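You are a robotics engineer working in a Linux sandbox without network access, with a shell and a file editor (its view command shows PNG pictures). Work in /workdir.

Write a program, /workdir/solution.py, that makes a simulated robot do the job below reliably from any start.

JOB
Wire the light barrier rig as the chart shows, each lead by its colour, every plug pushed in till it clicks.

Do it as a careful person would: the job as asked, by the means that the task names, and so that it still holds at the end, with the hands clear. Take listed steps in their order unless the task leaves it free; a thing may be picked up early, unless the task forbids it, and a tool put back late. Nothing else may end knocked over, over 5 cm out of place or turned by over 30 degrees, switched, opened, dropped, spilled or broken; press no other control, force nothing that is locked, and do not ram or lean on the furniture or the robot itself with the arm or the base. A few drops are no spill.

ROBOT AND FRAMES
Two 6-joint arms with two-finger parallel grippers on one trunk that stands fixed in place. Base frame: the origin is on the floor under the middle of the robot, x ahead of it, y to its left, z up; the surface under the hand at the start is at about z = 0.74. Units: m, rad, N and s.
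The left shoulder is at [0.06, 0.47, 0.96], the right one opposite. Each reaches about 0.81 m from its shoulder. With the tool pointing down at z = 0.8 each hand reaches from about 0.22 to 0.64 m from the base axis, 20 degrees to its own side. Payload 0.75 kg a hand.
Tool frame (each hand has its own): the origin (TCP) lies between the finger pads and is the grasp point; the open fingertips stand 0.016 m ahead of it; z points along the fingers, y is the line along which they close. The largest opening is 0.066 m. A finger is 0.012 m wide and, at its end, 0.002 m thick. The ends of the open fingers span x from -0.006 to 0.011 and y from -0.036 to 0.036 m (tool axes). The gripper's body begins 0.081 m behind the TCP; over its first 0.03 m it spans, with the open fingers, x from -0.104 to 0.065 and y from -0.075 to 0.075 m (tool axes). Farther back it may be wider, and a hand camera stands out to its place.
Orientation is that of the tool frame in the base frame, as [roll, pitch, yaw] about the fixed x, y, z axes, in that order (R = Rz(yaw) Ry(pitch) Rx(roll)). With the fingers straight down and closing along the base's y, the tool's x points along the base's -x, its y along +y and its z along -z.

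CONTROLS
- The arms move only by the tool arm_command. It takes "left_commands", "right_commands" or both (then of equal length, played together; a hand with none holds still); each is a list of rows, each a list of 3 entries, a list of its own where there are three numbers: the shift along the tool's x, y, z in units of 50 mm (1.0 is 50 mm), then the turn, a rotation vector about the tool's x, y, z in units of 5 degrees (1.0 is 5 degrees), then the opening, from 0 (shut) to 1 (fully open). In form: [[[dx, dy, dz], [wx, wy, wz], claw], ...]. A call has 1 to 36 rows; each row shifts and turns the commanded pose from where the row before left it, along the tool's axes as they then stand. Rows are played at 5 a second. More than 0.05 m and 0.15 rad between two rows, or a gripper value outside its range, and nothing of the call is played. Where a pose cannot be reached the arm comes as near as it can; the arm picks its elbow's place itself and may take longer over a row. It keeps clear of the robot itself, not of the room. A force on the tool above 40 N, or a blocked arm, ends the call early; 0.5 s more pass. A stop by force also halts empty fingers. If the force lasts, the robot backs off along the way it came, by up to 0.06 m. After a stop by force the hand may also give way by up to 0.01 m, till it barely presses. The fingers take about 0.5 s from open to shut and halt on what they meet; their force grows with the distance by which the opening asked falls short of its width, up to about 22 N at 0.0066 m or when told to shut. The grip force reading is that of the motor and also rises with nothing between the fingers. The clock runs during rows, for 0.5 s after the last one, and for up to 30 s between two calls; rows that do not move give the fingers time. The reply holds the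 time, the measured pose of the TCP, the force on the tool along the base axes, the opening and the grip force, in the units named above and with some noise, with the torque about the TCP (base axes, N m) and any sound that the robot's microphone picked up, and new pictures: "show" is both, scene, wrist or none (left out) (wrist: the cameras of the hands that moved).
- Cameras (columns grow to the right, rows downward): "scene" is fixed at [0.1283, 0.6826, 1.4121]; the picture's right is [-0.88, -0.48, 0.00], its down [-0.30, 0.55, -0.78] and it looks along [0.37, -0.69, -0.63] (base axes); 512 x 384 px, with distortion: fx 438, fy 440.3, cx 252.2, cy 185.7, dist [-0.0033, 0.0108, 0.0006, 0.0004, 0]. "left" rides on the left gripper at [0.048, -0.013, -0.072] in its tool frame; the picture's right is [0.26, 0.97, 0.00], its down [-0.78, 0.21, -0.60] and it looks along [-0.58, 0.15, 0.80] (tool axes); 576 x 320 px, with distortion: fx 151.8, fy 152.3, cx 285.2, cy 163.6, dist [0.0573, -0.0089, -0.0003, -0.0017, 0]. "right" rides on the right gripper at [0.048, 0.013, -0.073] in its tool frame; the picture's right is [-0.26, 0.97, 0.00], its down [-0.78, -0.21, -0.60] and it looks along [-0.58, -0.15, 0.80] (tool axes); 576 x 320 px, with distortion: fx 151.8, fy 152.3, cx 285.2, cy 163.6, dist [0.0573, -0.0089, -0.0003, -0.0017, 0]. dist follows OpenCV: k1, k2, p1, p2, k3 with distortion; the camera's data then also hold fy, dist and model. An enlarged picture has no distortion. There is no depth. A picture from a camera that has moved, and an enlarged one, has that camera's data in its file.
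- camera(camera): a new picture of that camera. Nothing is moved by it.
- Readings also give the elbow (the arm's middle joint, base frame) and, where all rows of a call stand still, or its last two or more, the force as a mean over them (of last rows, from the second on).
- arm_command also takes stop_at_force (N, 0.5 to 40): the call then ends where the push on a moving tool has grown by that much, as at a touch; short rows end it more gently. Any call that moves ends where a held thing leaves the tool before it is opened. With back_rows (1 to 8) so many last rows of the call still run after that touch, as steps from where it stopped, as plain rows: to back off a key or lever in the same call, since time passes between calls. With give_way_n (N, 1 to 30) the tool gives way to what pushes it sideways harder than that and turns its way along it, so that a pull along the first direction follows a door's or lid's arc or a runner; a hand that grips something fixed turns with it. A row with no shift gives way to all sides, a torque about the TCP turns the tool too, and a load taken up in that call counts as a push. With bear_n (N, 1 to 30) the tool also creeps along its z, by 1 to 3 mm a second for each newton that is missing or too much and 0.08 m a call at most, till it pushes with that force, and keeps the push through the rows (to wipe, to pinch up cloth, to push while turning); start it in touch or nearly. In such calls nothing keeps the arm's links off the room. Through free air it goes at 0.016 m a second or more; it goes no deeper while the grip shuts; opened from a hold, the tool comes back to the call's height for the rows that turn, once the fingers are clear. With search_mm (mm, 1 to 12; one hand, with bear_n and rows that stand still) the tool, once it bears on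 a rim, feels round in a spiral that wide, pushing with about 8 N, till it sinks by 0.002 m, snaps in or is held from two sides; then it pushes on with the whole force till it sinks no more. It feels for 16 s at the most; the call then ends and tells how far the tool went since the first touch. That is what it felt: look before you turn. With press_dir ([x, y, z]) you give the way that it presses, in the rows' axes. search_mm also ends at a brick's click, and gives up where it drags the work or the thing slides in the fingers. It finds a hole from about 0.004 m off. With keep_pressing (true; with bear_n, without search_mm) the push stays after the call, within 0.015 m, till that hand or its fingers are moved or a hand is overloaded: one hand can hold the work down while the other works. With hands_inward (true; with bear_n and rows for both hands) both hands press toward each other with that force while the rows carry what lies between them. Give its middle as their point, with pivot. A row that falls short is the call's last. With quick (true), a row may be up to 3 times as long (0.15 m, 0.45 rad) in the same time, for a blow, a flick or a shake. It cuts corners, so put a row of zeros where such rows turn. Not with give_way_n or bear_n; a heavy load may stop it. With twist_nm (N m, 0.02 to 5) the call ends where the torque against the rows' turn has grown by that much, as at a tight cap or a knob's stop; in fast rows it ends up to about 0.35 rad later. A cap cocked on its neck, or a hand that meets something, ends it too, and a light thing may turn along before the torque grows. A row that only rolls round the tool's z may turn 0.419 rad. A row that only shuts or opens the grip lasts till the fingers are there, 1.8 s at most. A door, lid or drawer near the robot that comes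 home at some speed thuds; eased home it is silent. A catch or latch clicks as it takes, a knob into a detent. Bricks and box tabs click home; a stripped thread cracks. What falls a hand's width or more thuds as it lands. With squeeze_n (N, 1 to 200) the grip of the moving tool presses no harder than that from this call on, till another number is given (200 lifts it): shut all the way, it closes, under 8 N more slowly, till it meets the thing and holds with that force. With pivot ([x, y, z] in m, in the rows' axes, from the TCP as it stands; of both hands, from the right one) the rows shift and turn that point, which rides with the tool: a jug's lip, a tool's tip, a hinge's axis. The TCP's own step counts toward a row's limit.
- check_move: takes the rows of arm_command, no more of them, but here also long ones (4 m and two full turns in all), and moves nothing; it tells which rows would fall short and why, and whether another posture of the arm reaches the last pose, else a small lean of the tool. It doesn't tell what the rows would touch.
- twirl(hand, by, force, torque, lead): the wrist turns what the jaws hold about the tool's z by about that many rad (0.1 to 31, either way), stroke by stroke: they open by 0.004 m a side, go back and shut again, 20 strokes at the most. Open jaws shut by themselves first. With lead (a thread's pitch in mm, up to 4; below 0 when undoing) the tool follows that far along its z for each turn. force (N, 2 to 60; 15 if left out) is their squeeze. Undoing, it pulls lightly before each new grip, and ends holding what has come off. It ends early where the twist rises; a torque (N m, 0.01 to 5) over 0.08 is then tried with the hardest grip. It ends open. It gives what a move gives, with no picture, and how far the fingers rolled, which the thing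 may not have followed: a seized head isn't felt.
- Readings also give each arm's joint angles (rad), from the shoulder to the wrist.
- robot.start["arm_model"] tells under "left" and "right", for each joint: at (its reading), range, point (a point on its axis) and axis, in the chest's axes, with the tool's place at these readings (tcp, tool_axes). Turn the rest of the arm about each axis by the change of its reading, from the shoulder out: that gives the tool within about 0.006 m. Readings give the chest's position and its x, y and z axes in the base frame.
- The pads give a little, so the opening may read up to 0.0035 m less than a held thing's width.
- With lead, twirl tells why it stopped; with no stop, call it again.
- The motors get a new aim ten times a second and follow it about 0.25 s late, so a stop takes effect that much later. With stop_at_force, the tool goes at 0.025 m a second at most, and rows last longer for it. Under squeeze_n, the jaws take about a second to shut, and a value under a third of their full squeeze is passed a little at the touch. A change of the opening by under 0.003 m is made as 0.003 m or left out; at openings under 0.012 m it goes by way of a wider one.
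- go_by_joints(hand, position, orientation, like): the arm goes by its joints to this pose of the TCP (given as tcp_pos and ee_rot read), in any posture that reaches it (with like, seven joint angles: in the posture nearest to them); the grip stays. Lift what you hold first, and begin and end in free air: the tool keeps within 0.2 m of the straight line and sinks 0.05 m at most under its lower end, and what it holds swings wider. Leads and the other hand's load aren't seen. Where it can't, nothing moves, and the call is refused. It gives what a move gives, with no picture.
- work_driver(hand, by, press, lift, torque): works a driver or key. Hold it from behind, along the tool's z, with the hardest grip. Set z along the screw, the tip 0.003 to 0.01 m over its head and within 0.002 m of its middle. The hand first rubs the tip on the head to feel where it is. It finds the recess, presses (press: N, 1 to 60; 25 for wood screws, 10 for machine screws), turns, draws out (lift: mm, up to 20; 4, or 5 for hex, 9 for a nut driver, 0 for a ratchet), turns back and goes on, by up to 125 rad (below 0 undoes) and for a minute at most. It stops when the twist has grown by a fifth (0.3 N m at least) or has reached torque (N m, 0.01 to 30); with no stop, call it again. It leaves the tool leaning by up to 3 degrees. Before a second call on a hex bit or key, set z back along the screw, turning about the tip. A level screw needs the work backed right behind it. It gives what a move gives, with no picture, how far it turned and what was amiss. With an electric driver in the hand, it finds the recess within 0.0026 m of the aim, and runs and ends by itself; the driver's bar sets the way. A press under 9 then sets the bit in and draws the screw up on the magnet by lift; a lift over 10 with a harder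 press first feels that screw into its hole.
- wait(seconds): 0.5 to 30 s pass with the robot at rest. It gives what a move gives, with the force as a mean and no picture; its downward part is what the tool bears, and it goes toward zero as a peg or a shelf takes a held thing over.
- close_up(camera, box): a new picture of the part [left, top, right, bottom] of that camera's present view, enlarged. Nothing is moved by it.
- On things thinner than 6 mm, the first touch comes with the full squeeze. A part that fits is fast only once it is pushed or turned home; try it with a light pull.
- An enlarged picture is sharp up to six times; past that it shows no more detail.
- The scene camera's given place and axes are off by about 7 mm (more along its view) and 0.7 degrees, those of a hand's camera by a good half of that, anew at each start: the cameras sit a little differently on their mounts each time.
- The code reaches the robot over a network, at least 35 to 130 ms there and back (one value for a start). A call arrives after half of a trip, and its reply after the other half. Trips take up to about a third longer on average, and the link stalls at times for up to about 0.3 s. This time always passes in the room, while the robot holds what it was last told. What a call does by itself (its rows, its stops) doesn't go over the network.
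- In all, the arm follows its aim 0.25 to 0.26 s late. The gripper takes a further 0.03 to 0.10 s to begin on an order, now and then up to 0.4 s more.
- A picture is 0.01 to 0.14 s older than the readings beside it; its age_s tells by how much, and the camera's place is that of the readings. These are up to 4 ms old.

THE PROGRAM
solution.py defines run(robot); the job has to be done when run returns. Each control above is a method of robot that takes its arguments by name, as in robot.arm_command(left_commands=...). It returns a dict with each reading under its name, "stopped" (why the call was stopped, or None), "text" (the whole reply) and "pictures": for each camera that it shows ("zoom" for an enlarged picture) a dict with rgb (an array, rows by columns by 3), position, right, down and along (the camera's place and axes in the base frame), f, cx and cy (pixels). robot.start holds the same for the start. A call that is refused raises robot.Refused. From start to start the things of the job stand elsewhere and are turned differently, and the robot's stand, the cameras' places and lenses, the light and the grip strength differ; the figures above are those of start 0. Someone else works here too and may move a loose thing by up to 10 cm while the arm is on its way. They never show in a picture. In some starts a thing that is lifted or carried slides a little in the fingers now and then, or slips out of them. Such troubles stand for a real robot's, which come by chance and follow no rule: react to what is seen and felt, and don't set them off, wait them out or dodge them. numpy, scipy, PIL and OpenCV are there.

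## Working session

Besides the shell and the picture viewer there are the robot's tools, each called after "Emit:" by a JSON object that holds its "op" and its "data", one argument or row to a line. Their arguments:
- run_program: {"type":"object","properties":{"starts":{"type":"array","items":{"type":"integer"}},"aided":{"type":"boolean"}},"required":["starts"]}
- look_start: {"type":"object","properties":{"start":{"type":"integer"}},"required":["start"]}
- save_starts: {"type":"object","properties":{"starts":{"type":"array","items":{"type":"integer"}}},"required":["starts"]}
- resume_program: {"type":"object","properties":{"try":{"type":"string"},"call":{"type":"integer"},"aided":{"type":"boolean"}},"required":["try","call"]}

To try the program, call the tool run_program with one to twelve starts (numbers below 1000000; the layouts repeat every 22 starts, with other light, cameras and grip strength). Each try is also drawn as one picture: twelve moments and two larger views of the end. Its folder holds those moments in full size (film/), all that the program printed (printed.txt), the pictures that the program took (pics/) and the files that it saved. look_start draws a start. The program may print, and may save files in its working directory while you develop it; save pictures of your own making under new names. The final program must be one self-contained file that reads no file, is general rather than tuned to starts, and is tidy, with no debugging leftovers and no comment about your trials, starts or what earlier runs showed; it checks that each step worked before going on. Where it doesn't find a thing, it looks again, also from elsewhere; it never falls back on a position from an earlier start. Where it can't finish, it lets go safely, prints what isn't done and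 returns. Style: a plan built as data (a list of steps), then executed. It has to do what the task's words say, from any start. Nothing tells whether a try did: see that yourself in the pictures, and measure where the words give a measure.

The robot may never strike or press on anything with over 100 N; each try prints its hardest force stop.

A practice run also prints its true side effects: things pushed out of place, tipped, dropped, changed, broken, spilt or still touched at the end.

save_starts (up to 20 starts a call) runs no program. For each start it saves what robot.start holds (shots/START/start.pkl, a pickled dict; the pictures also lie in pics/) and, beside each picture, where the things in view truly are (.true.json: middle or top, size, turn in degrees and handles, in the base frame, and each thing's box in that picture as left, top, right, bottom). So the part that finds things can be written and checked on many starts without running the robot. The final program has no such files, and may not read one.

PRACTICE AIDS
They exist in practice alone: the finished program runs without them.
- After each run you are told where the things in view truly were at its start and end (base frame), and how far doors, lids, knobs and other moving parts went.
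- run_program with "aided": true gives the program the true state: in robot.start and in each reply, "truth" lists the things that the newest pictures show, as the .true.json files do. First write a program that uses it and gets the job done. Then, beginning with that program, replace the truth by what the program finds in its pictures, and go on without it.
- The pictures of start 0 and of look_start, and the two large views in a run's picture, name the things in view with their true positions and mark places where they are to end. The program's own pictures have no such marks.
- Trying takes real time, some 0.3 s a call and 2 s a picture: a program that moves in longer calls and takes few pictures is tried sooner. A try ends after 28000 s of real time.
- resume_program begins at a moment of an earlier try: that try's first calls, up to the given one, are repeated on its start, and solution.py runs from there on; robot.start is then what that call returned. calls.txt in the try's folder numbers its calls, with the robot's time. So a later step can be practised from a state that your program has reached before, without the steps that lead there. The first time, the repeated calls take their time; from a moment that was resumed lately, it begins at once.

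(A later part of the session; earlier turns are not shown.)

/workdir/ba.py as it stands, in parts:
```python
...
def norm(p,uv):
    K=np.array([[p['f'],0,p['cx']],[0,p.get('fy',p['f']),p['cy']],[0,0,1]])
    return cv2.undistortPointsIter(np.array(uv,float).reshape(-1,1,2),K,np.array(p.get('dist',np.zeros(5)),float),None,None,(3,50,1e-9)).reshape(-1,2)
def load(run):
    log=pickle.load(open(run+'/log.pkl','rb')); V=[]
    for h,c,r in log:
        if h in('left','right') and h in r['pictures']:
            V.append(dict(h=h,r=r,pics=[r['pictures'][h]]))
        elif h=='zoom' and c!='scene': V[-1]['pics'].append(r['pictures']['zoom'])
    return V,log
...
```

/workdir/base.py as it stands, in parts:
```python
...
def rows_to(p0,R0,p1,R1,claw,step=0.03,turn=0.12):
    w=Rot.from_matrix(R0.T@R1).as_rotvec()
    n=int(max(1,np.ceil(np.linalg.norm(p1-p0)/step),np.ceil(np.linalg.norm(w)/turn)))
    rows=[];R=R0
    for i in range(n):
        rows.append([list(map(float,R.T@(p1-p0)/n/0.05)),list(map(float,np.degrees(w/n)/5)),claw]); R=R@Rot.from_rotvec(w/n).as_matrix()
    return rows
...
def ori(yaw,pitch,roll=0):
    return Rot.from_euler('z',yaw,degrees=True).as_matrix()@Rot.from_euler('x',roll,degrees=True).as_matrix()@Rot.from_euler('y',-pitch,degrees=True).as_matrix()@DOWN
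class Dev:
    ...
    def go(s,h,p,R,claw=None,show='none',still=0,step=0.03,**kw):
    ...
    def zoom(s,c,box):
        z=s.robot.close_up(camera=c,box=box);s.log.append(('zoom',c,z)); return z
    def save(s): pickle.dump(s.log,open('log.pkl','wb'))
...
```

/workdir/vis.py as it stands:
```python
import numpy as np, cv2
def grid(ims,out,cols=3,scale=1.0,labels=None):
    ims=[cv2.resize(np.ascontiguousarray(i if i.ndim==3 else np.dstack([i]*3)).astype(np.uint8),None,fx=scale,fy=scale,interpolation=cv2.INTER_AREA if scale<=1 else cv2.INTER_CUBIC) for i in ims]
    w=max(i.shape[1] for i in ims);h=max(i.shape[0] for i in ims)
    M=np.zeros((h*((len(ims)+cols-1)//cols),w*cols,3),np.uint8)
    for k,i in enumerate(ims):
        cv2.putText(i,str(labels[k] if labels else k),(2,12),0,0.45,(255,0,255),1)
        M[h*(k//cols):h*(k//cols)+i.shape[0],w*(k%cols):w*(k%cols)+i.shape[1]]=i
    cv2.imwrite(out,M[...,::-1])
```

View /workdir/v/a.png

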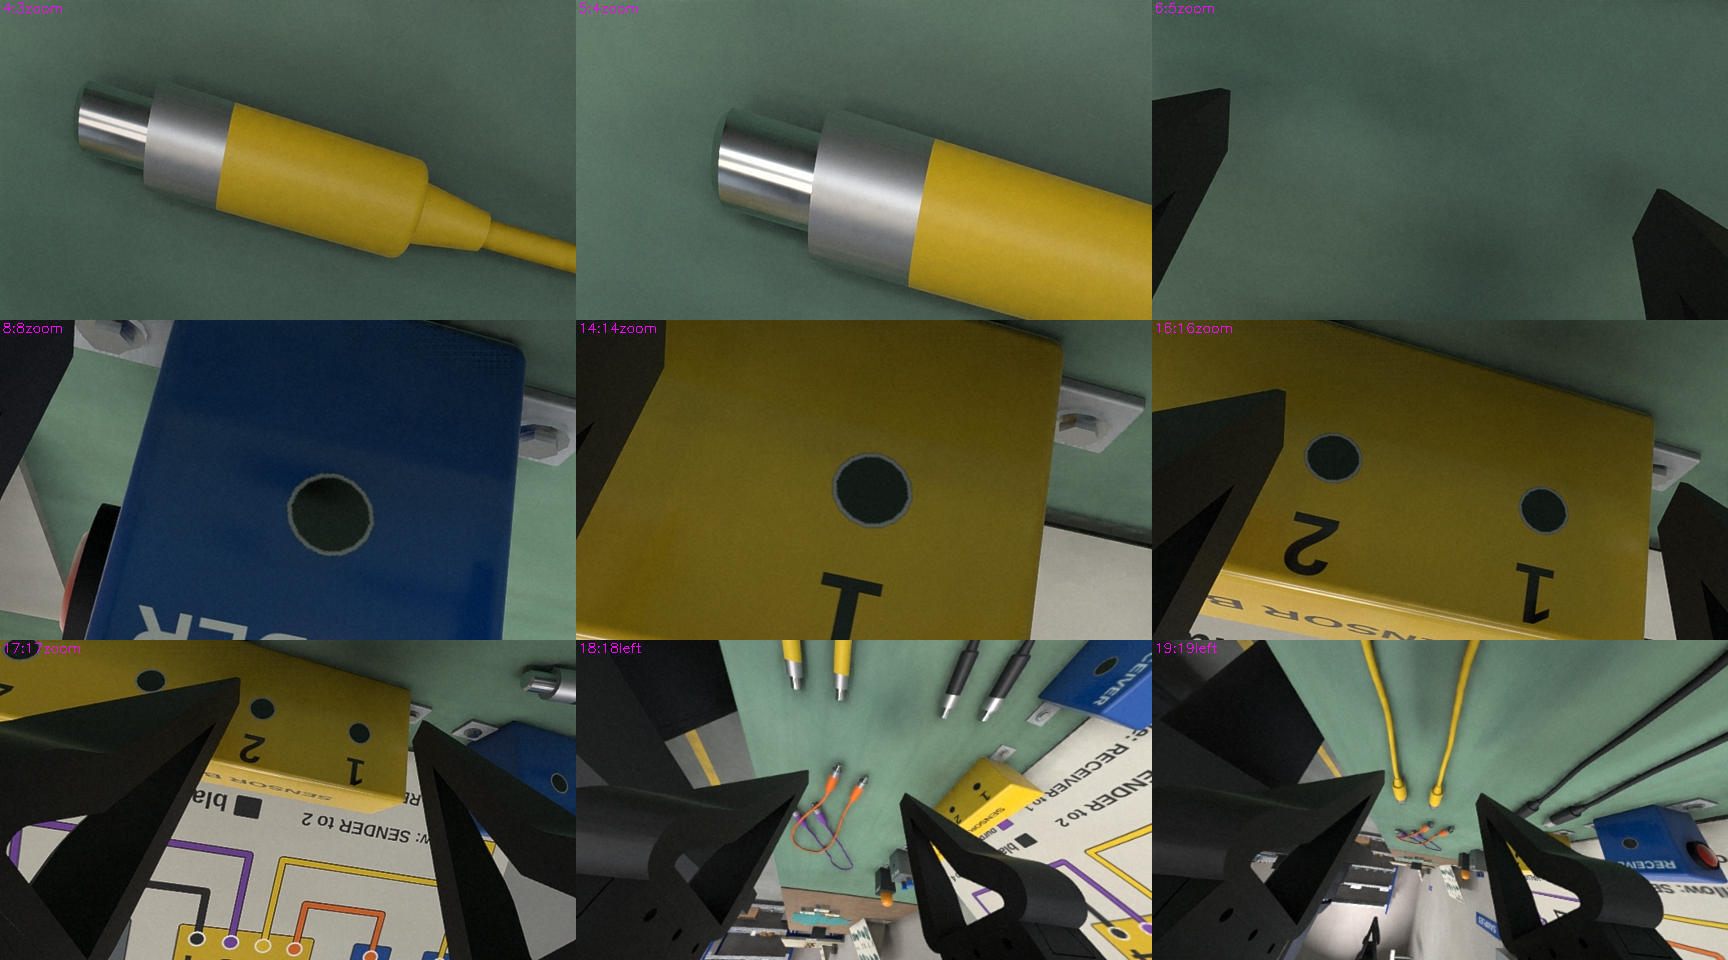

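```bash
cd /workdir; mkdir -p src; cat > src/a_geom.py <<'EOF'
def unit(v):
    v = np.asarray(v, float)
    return v / np.linalg.norm(v, axis=-1, keepdims=True)


def rotation(vector):
    return Rotation.from_rotvec(vector).as_matrix()


def turn_of(matrix):
    return Rotation.from_matrix(matrix).as_rotvec()


def heading(yaw):
    return np.array([np.cos(yaw), np.sin(yaw), 0.0])


def yaw_of(v):
    return np.arctan2(v[1], v[0])


def angle_between(a, b):
    return np.arccos(np.clip(unit(a) @ unit(b), -1, 1))


def attitude(yaw, pitch=0.0, roll=0.0):
    """Tool axes for fingers that point down, swung forward by pitch and to the left by roll."""
    return Rotation.from_euler("ZXY", [yaw, roll, -pitch]).as_matrix() @ np.diag([-1.0, 1.0, -1.0])


def plane_grid(centre, across, down, width, height, cell):
    """The points of a rectangle in space, laid out like the pixels of a picture."""
    u, v = (cell * (np.arange(n) - (n - 1) / 2) for n in (round(width / cell), round(height / cell)))
    return centre + u[None, :, None] * across + v[:, None, None] * down


class View:
    """A picture with the lens and the pose of its camera."""

    def __init__(self, picture):
        self.rgb = np.asarray(picture["rgb"], np.float32)
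        self.focal = np.array([picture["f"], picture.get("fy", picture["f"])])
        self.centre = np.array([picture["cx"], picture["cy"]])
        self.dist = np.asarray(picture.get("dist", np.zeros(5)), float)
        axes = np.array([picture["right"], picture["down"], picture["along"]]).T
        self.axes = self.read_axes = Rotation.from_matrix(axes).as_matrix()
        self.origin = self.read_origin = np.asarray(picture["position"], float)

    def correct(self, error):
        """Apply a mounting error (turn and shift in the camera's axes) to the pose as read."""
        self.axes = self.read_axes @ rotation(error[:3])
        self.origin = self.read_origin + self.read_axes @ error[3:]
        return self

    def project(self, points):
        local = (points - self.origin) @ self.axes
        flat = np.clip(local[..., :2] / np.maximum(local[..., 2:], 1e-4), -9, 9)
        if self.dist.any():
            k1, k2, p1, p2, k3 = self.dist
            x, y = flat[..., 0], flat[..., 1]
            r2 = np.minimum(x * x + y * y, 5.0)
            radial = 1 + r2 * (k1 + r2 * (k2 + r2 * k3))
            flat = np.stack([x * radial + 2 * p1 * x * y + p2 * (r2 + 2 * x * x),
                             y * radial + 2 * p2 * x * y + p1 * (r2 + 2 * y * y)], -1)
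        return flat * self.focal + self.centre

    def rays(self, pixels):
        flat = (np.asarray(pixels, float) - self.centre) / self.focal
        if self.dist.any():
            flat = cv2.undistortPoints(flat.reshape(-1, 1, 2), np.eye(3), self.dist).reshape(flat.shape)
        return unit(np.concatenate([flat, np.ones_like(flat[..., :1])], -1) @ self.axes.T)

    def on_plane(self, pixels, point, normal):
        rays = self.rays(pixels)
        return self.origin + rays * ((point - self.origin) @ normal / (rays @ normal))[..., None]

    def holds(self, pixels, margin=1):
        size = np.array(self.rgb.shape[1::-1])
        return ((pixels >= margin) & (pixels <= size - 1 - margin)).all(-1)

    def sample(self, pixels, image=None):
        return cv2.remap(self.rgb if image is None else image, pixels.astype(np.float32), None,
                         cv2.INTER_LINEAR, borderMode=cv2.BORDER_REPLICATE)

    def pixel_size(self, point):
        return (point - self.origin) @ self.axes[:, 2] / self.focal[0]
EOF
cat > t1.py <<'EOF'
import numpy as np,cv2,pickle
from scipy.spatial.transform import Rotation
from scipy.optimize import least_squares
from scipy.special import ndtr
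from vis import *
np.set_printoptions(suppress=True,linewidth=200,precision=3)
exec(open('src/a_geom.py').read())
log=pickle.load(open('runs/008_start0/log.pkl','rb'))
v=View(log[3][2]['pictures']['zoom'])
# silhouette lines of yellow body
Y=v.rgb[...,0]-v.rgb[...,2]
def line(a,b):
    a=np.array(a,float);b=np.array(b,float);d=unit(b-a);n=np.array([-d[1],d[0]]);s=np.arange(-6,6.01,.1)
    P=a+np.linspace(0.05,.95,40)[:,None]*(b-a);pr=v.sample(P[:,None]+s[None,:,None]*n,cv2.GaussianBlur(v.rgb[...,0],(0,0),0.8))
    g=np.abs(np.gradient(pr,axis=1))**3;E=P+((g*s).sum(1)/g.sum(1))[:,None]*n
    return np.linalg.svd(v.rays(E))[2][2]
n1=line((236,103),(418,157));n2=line((217,209),(388,256))
ax=unit(np.cross(n1,n2));mid=v.rays([320,180]);n1*=np.sign(n1@mid);n2*=np.sign(n2@mid)
r=0.00725
c=v.origin+np.linalg.solve([n1,n2,ax],[r,r,0]);print(ax,c,np.linalg.norm(c-v.origin))
if ax[1]<0:ax=-ax
side=unit(np.cross(c-v.origin,ax));c=c+ax*((v.on_plane([285,175],c,unit(c-v.origin))-c)@ax)
G=plane_grid(c,ax,side,0.075,0.02,0.00005);im=v.sample(v.project(G)).astype(np.uint8)
for x in range(0,1500,20): cv2.line(im,(x,195),(x,205 if x%100 else 220),(255,0,0),1)
for y in range(0,400,20):
    for x in (200,400,700,1150,1350,1450): cv2.line(im,(x,y),(x+10,y),(255,0,0),1)
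grid([im],'v/a.png',1)
def ringfit(v,px,n,free=True):
    c=v.on_plane(px,np.array([.574,.322,.774]),n)
    for it in range(3):
        uv=v.project(c);k=int(0.009/v.pixel_size(c));P=np.mgrid[-k:k+1,-k:k+1].reshape(2,-1).T+uv.round().astype(int);P=P[v.holds(P)]
        X=v.on_plane(P,c,n)-c;rho=np.linalg.norm(X,axis=1);ok=abs(rho-.0057)<.0017;P=P[ok];D=X[ok]/rho[ok,None];I=v.rgb[P[:,1],P[:,0]];rays=v.rays(P)
        def res(x):
            cc=c+x[:3]*1e-3;rho=np.linalg.norm(v.origin+rays*((cc-v.origin)@n/(rays@n))[:,None]-cc,axis=1)*1e3
            B=np.stack([np.ones_like(rho),ndtr((rho-5.7+x[4]/2)/x[3]),ndtr((rho-5.7-x[4]/2)/x[3])],1);B=np.hstack([B,B*D[:,1:2],B*D[:,2:3]])
            return (I-B@np.linalg.lstsq(B,I,rcond=None)[0]).ravel()
        s=least_squares(res,[0,0,0,.3,.6]);c=c+s.x[:3]*1e-3
    return c,s.x[3:],s.fun.std()
n=heading(0.035)
for i,px in ((8,(330,195)),(14,(296,170)),(16,(181,138)),(16,(391,190))):
    w=View(log[i][2]['pictures']['zoom']);c,a,b=ringfit(w,px,n);print(i,c*1e3,a,b)
for i in (10,12):
    w=View(log[i][2]['pictures']['zoom']);g=cv2.GaussianBlur(w.rgb.max(2),(0,0),8)[100:240,240:380];y,x=np.unravel_index(g.argmin(),g.shape);c,a,b=ringfit(w,(x+240,y+100),n);print(i,c*1e3,a,b)
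EOF
python3 t1.py
```

```text
[ 0.08  -0.996  0.025] [0.369 0.148 0.75 ] 0.11490543931629647
8 [577.198 329.052 775.476] [0.12  0.623] 5.31488949383746
14 [577.801  85.38  774.634] [0.129 0.701] 5.067253255216874
16 [576.421  36.878 774.303] [0.143 0.723] 4.939367758694554
16 [578.344  85.61  773.929] [0.145 0.736] 4.97495829891789
10 [577.919 329.331 775.345] [0.123 0.629] 4.834724833569724
12 [578.518  85.62  773.384] [0.135 0.713] 4.864091954313741
```

View /workdir/v/a.png

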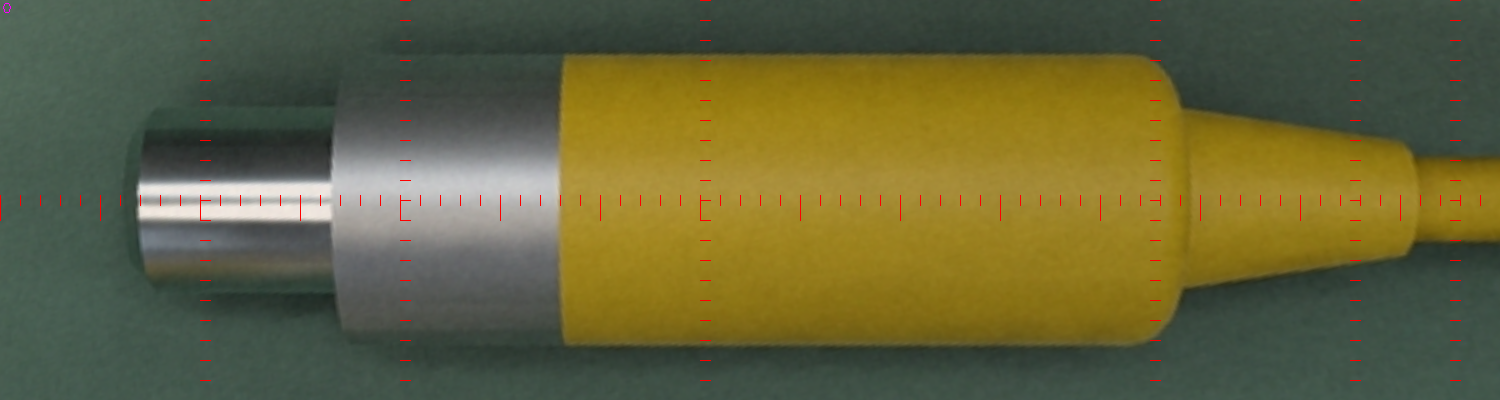

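```bash
cd /workdir; cat base.py > solution.py; cat >> solution.py <<'EOF'
import sys
def run(robot):
    sys.stdout=open('out.txt','w',buffering=1)
    d=Dev(robot)
    d.go('right',[0.3,-0.3,1.0],ori(0,0))
    h='left'
    d.go(h,[0.35,0.15,0.85],ori(-90,10),0.45)
    res=[]
    for y in (0.15,):
     for yaw in (-180,-150,-120,-105,-90,-75,-60,-30,0,45):
      for pit in (-30,-15,0,15,30):
       for roll in (0,-15,-30,-40):
        R=ori(yaw,pit,roll);a=np.array([0.32,y,0.758]);b=np.array([0.15,y,0.758])
        r1=rows_to(*d.cmd[h],a,R,0.45,0.2,0.5);rows=r1+rows_to(a,R,b,R,0.45,0.01001)
        t=robot.check_move(left_commands=rows)['text']
        res.append((y,yaw,pit,roll,len(r1),t))
    for z in (0.76,0.8,0.84,0.86,0.88,0.9,0.93):
      for yaw in (0,-90,-180):
        R=ori(yaw,0,0);a=np.array([0.32,y,z]);b=np.array([0.15,y,z])
        r1=rows_to(*d.cmd[h],a,R,0.45,0.2,0.5);rows=r1+rows_to(a,R,b,R,0.45,0.01001)
        res.append((z,yaw,0,0,len(r1),robot.check_move(left_commands=rows)['text']))
    pickle.dump(res,open('reach.pkl','wb'))
EOF
python3 -c "
import pickle;from vis import *
ims=[];L=[];S=[]
for s in range(40):
    d=pickle.load(open(f'shots/{s}/start.pkl','rb'))
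    for h in('left','right'):
        a=d['pictures'][h]['rgb'];f=a.astype(float);m=(f[...,1]>1.12*f[...,0])&(f[...,1]>1.05*f[...,2])&(f[...,1]>40);c=np.median(f[m],0)
        S.append((s,h,c[1],c[0]/c[1],c[2]/c[1],np.median(np.abs(f-cv2.blur(f,(5,5)))[m])));ims.append(a)
A=np.array([s[2:] for s in S]);print(np.percentile(A,[0,10,50,90,100],axis=0).round(2))
k=[A[:,0].argmin(),A[:,0].argmax(),A[:,1].argmax(),A[:,2].argmax(),A[:,3].argmax(),A[:,2].argmin()]
grid([ims[i] for i in k],'v/a.png',3,0.9,[S[i][:2] for i in k])
"
```

```text
[[118.     0.72   0.85   0.64]
 [126.9    0.74   0.86   0.8 ]
 [139.     0.76   0.88   1.08]
 [150.1    0.8    0.91   1.65]
 [185.     0.82   0.93   2.08]]
```

Emit:
{"op": "run_program", "data": {
  "starts": [19],
  "aided": true
}}

```text
start 19: the program ran to its end; ended at 35 s after 223 calls; force stops 0; side effects: none; picture: runs/009_start19/film.png
truly, at the start (base frame, m): yellow lead middle [0.239, 0.301, 0.743]; yellow plug middle [0.212, 0.143, 0.747], turned 171.0 degrees; yellow plug middle [0.259, 0.142, 0.747], turned 9.0 degrees; orange lead middle [0.27, -0.149, 0.743]; orange plug middle [0.275, 0.012, 0.747], turned 144.0 degrees; orange plug middle [0.314, -0.011, 0.747], turned -27.0 degrees; black lead middle [0.434, 0.369, 0.743]; black plug middle [0.394, 0.214, 0.747], turned 162.0 degrees; black plug middle [0.44, 0.209, 0.747], turned 166.0 degrees; purple lead middle [0.225, -0.27, 0.743]; purple plug middle [0.187, -0.114, 0.747], turned 178.0 degrees; purple plug middle [0.233, -0.11, 0.747], turned 14.0 degrees; wiring chart middle [0.685, 0.093, 0.873], turned -97.0 degrees
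truly, at the end (base frame, m): yellow lead middle [0.239, 0.301, 0.743]; yellow plug middle [0.212, 0.143, 0.747], turned 171.0 degrees; yellow plug middle [0.259, 0.142, 0.747], turned 9.0 degrees; orange lead middle [0.27, -0.149, 0.743]; orange plug middle [0.275, 0.012, 0.747], turned 144.0 degrees; orange plug middle [0.314, -0.011, 0.747], turned -27.0 degrees; black lead middle [0.434, 0.369, 0.743]; black plug middle [0.394, 0.214, 0.747], turned 162.0 degrees; black plug middle [0.44, 0.209, 0.747], turned 166.0 degrees; purple lead middle [0.225, -0.27, 0.743]; purple plug middle [0.187, -0.114, 0.747], turned 178.0 degrees; purple plug middle [0.233, -0.11, 0.747], turned 14.0 degrees; wiring chart middle [0.685, 0.093, 0.873], turned -97.0 degrees
```

```bash
cd /workdir; R=$(ls -d runs/* | tail -1); cat > t2.py <<EOF
import pickle,re
res=pickle.load(open('$R/reach.pkl','rb'))
def val(r):
    m=re.search(r'\(row (\d+): (.*?); short by ([\d.]+)',r[5])
    if not m: return '  ok ' if 'every' in r[5] else ' ??? '
    return '%4d'%(320-10*(int(m[1])-r[4])+1000*float(m[3]))+(' ' if 'body' in m[2] else '*')
for i in range(0,200,20): print(res[i][1],' | '.join(''.join(val(r) for r in res[j:j+4]) for j in range(i,i+20,4)))
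for i in range(200,len(res),3): print(res[i][0],[val(r) for r in res[i:i+3]])
print(set(re.sub(r'[-\d.]+','',r[5].split('(')[-1].split(';')[0]) for r in res))
EOF
python3 t2.py
```

```text
-180  336  336  335  334  |  306  311  316  316  |  202  202  244  284  |  189  189  189  191  |  182  182  184  184 
-150  320  314  307  303  |  296  285  277  274  |  228  212  204  233  |  207  199  192  190  |  195  192  192  192 
-120  273  260  249  241  |  259  239  224  214  |  248  212  200  195  |  235  205  196  195  |  230  200  195  195 
-105  264  244  212  205  |  258  213  203  195  |  251  208  198  196  |  244  205  196  196  |  242  216  196  195 
-90  251  232  200  196  |  251  206  198  196  |  249  205  196  196  |  250  206  198  198  |  251  231  200  199 
-75  240  216  196  195  |  241  205  198  196  |  248  209  199  197  |  256  214  202  197  |  263  243  210  201 
-60  226  199  197  196  |  228  206  199  197  |  241  213  200  197  |  258  222  210  201  |  325* 249  222  214 
-30  196  195  195  195  |  209  200  195  194  |  230  220  214  210  |  256  246  237  233  |  268  291* 256  251 
0  185  186  189  189  |  190  190  190  213  |  231  231  236  240  |  260  260  260  260  |  274  274  337* 327*
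45  211  223  230  232  |  219  238  249  253  |  238  255  328* 330* |  252  271  333* 347* |  270  284  333* 294 
0.76 [' 230 ', ' 217 ', ' 202 ']
0.8 [' 194 ', ' 212 ', ' 195 ']
0.84 [' 185 ', ' 194 ', ' 179 ']
0.86 ['  ok ', '  ok ', '  ok ']
0.88 ['  ok ', '  ok ', '  ok ']
0.9 ['  ok ', '  ok ', '  ok ']
0.93 ['  ok ', '  ok ', '  ok ']
{"row : the arm would meet the robot's body", "row : the arm can't take that pose from this posture", 'every row is in reach', ' is at the shoulder)'}
```

View /workdir/v/a.png

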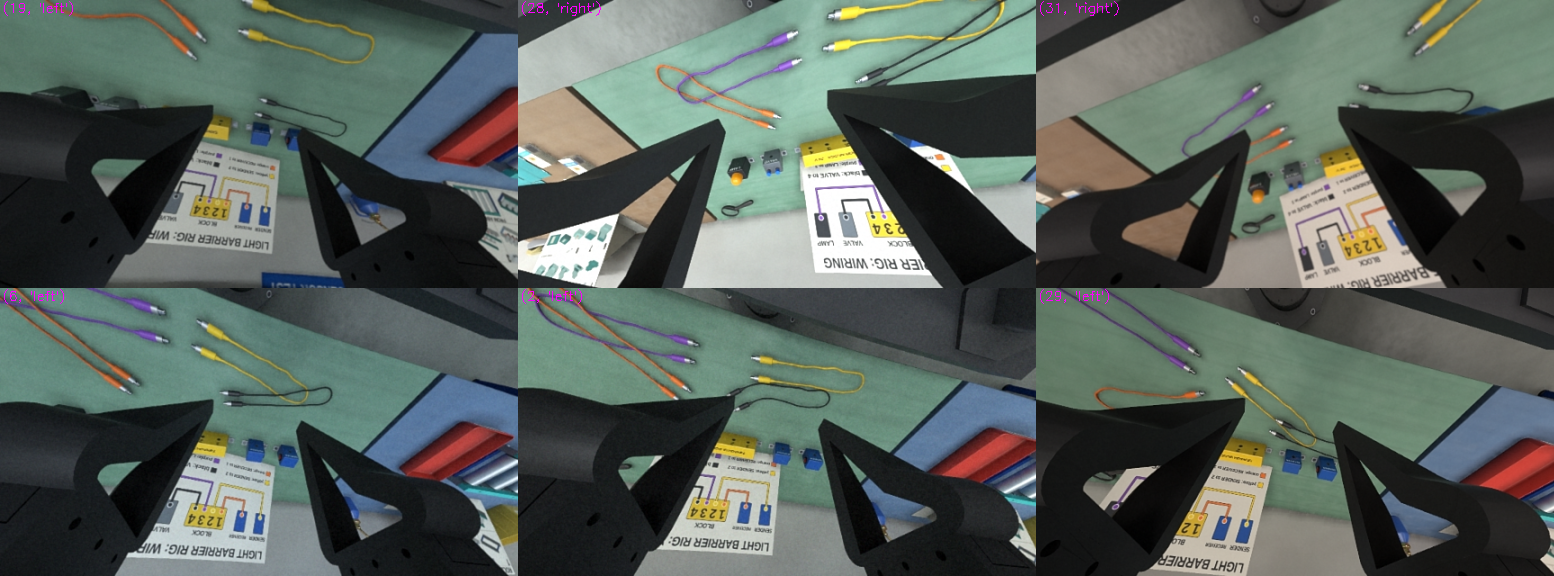

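```bash
cd /workdir; cat > hd.py <<'EOF'
import numpy as np,cv2,pickle,glob,sys,time
from scipy.spatial.transform import Rotation
from scipy.optimize import least_squares
from scipy.special import ndtr
from vis import *
np.set_printoptions(suppress=True,linewidth=200,precision=3)
for f in sorted(glob.glob('/workdir/src/*.py')): exec(compile(open(f).read(),f,'exec'))
EOF
cat > t3.py <<'EOF'
from hd import *
def toolview(r,h,p):
    v=View(p);R=Rotation.from_euler('xyz',r[h+'_ee_rot']).as_matrix();v.axes=R.T@v.axes;v.origin=R.T@(v.origin-r[h+'_tcp_pos']);return v
out=[]
for s in range(40):
    d=pickle.load(open(f'shots/{s}/start.pkl','rb'))
    for h in('left','right'):
        v=toolview(d,h,d['pictures'][h]);m=(cv2.resize(v.rgb.max(2),None,fx=4,fy=4)<75).astype(np.uint8)
        o=cv2.morphologyEx(m,cv2.MORPH_OPEN,cv2.getStructuringElement(cv2.MORPH_ELLIPSE,(9,9)))
        n,l=cv2.connectedComponents(o);P=[]
        for x,y in((100,-.033),(470,.033)):
            k=l[315*4,x*4];yy,xx=np.nonzero(l[400:,700:1600]==k);i=yy.argmin() if len(yy) else None
            if i is None:break
            P.append(v.on_plane([(xx[i]+700.5)/4-.5,(yy[i]+400.5)/4-.5],np.array([0,0,.016]),np.array([0,0,1.])))
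        if len(P)==2 and abs(P[1][1]-P[0][1]-.068)<.008 and abs(P[1][0]-P[0][0])<.003: out.append(np.r_[P[0],P[1],h=='left']*1e3)
out=np.array(out);print(len(out),out.mean(0),out.std(0),(out[:,4]-out[:,1]).mean(),(out[:,4]-out[:,1]).std());print(np.sort((out[:,4]+out[:,1])/2).round(1));print(np.sort(out[:,0]).round(1))
log=pickle.load(open('runs/005_start0/log.pkl','rb'))
ims=[]
for i in (2,6):
    r=log[i][2];v=toolview(r,'left',r['pictures']['left']);print(v.origin,r['left_opening'])
    ims.append(v.rgb)
ims+=[log[3][2]['pictures']['zoom']['rgb'],log[9][2]['pictures']['zoom']['rgb']]
ims=[cv2.resize((255*(i/255.)**0.55).astype(np.uint8),None,fx=1.5,fy=1.5) for i in ims]
grid(ims,'v/a.png',2)
EOF
python3 t3.py
```

```text
50 [  8.22  -35.012  16.      8.258  33.018  16.    520.   ] [  2.632   3.199   0.      2.742   2.793   0.    499.6  ] 68.03041354543811 3.0508607908843017
[-8.  -4.9 -4.2 -4.  -4.  -3.9 -3.9 -3.7 -3.2 -2.8 -2.8 -2.7 -2.6 -2.4 -2.3 -2.3 -2.2 -2.2 -2.  -1.9 -1.9 -1.7 -1.6 -1.3 -1.2 -1.1 -1.1 -1.1 -1.  -0.9 -0.6 -0.6 -0.2 -0.   0.1  0.5  0.5  0.5  0.7
  0.8  0.9  1.1  1.3  1.6  1.9  2.2  2.9  4.   5.2  6.4]
[ 1.7  1.9  4.4  4.8  5.3  5.4  5.7  5.9  5.9  6.1  6.1  6.2  6.6  6.7  6.7  6.7  7.4  7.5  7.5  7.6  7.7  7.7  7.9  7.9  8.1  8.2  8.3  8.5  8.6  8.7  8.8  8.9  8.9  9.   9.3  9.6  9.9  9.9 10.
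 10.4 10.4 10.4 10.5 10.9 11.6 11.7 11.7 11.9 13.5 16. ]
[ 0.048 -0.013 -0.071] 0.046
[ 0.048 -0.013 -0.072] 0.015
```

View /workdir/v/a.png

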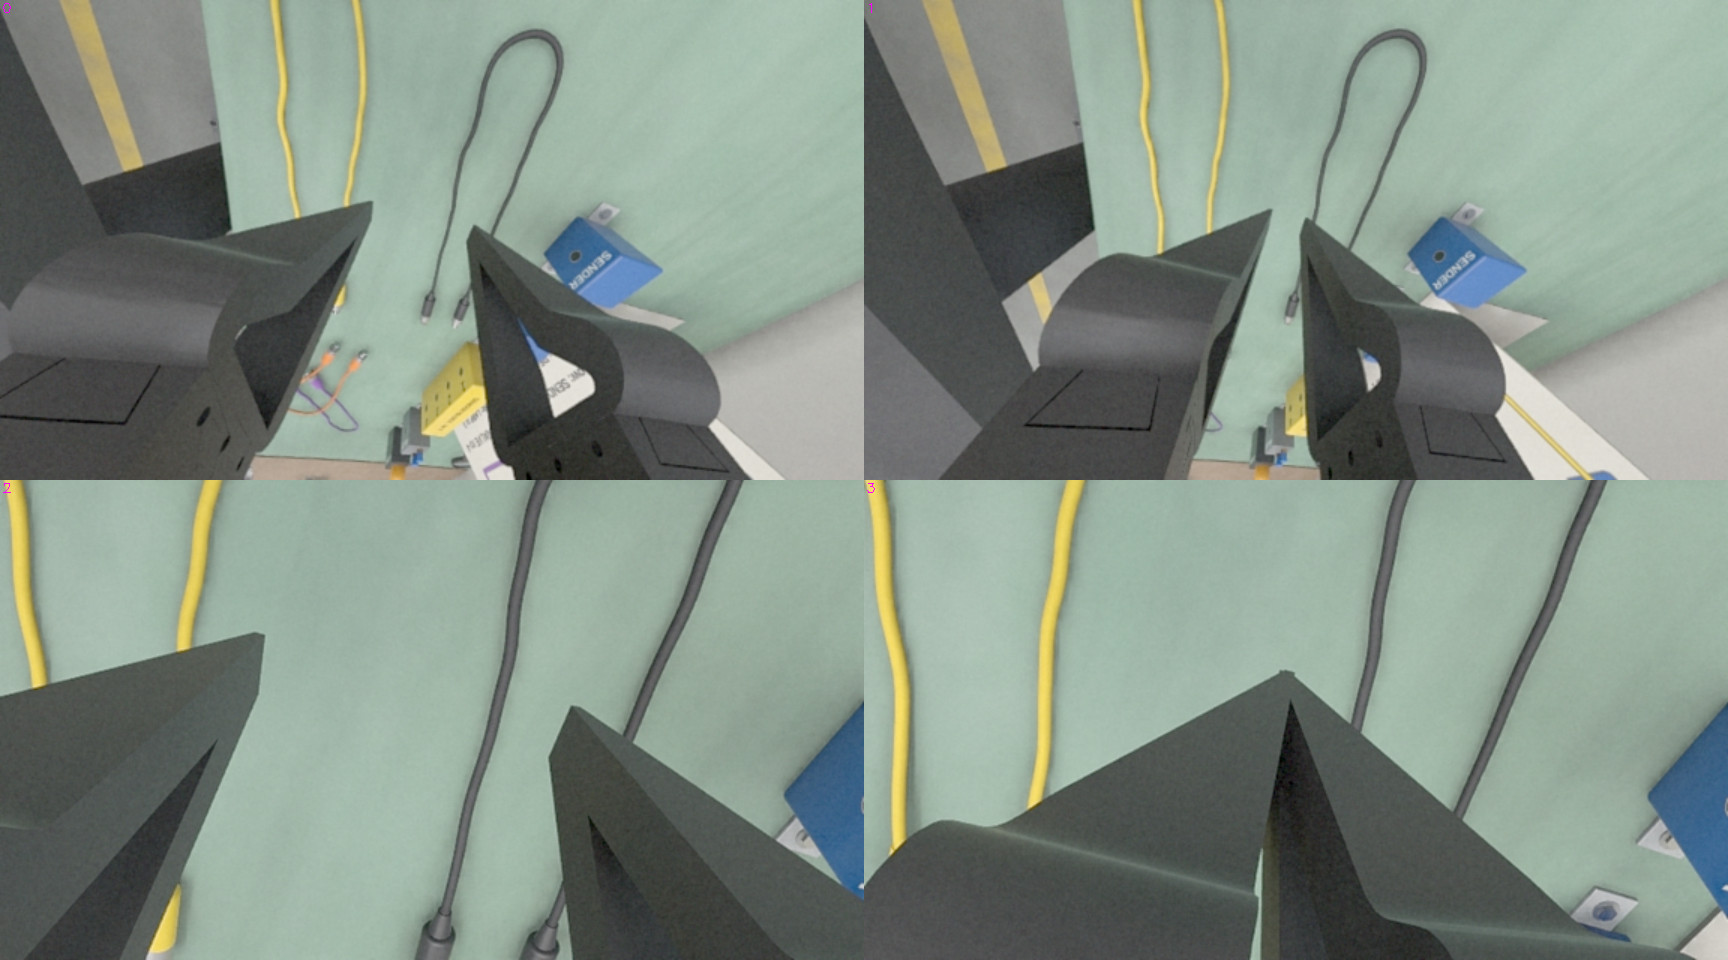

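```bash
cd /workdir; cat base.py > solution.py; cat >> solution.py <<'EOF'
import sys
def run(robot):
    sys.stdout=open('out.txt','w',buffering=1)
    d=Dev(robot)
    d.go('right',[0.3,-0.42,1.05],ori(15,0))
    for h,s in (('left',1),('right',-1)):
        def tiles():
            d.zoom(h,[0,0,288,160]);d.zoom(h,[288,0,576,160])
        d.go(h,[0.35,0.17*s,1.03],ori(-15*s,-15),1.0,show='wrist',still=1);tiles();d.zoom(h,[192,90,384,197])
        d.go(h,[0.35,0.17*s,1.03],ori(-15*s,-15),0.21,show='wrist',still=2);d.zoom(h,[160,100,416,242])
        d.go(h,[0.40,0.17*s,1.03],ori(-15*s,8),1.0,show='wrist',still=1);tiles()
        d.go(h,[0.38,0.15*s,0.93],ori(-15*s,42),1.0,show='wrist',still=1);tiles();d.zoom(h,[144,20,432,180])
        d.go(h,[0.40,0.15*s,0.82],ori(-15*s,55),1.0,show='wrist',still=1);tiles();d.zoom(h,[144,20,432,180])
        d.go(h,[0.42,0.08*s,1.03],ori(-25*s,55),1.0,show='wrist',still=1);d.zoom(h,[144,0,432,160])
        if h=='left': d.go(h,[0.3,0.42,1.05],ori(-15,0))
    d.save()
EOF
```

```text
(no output)
```

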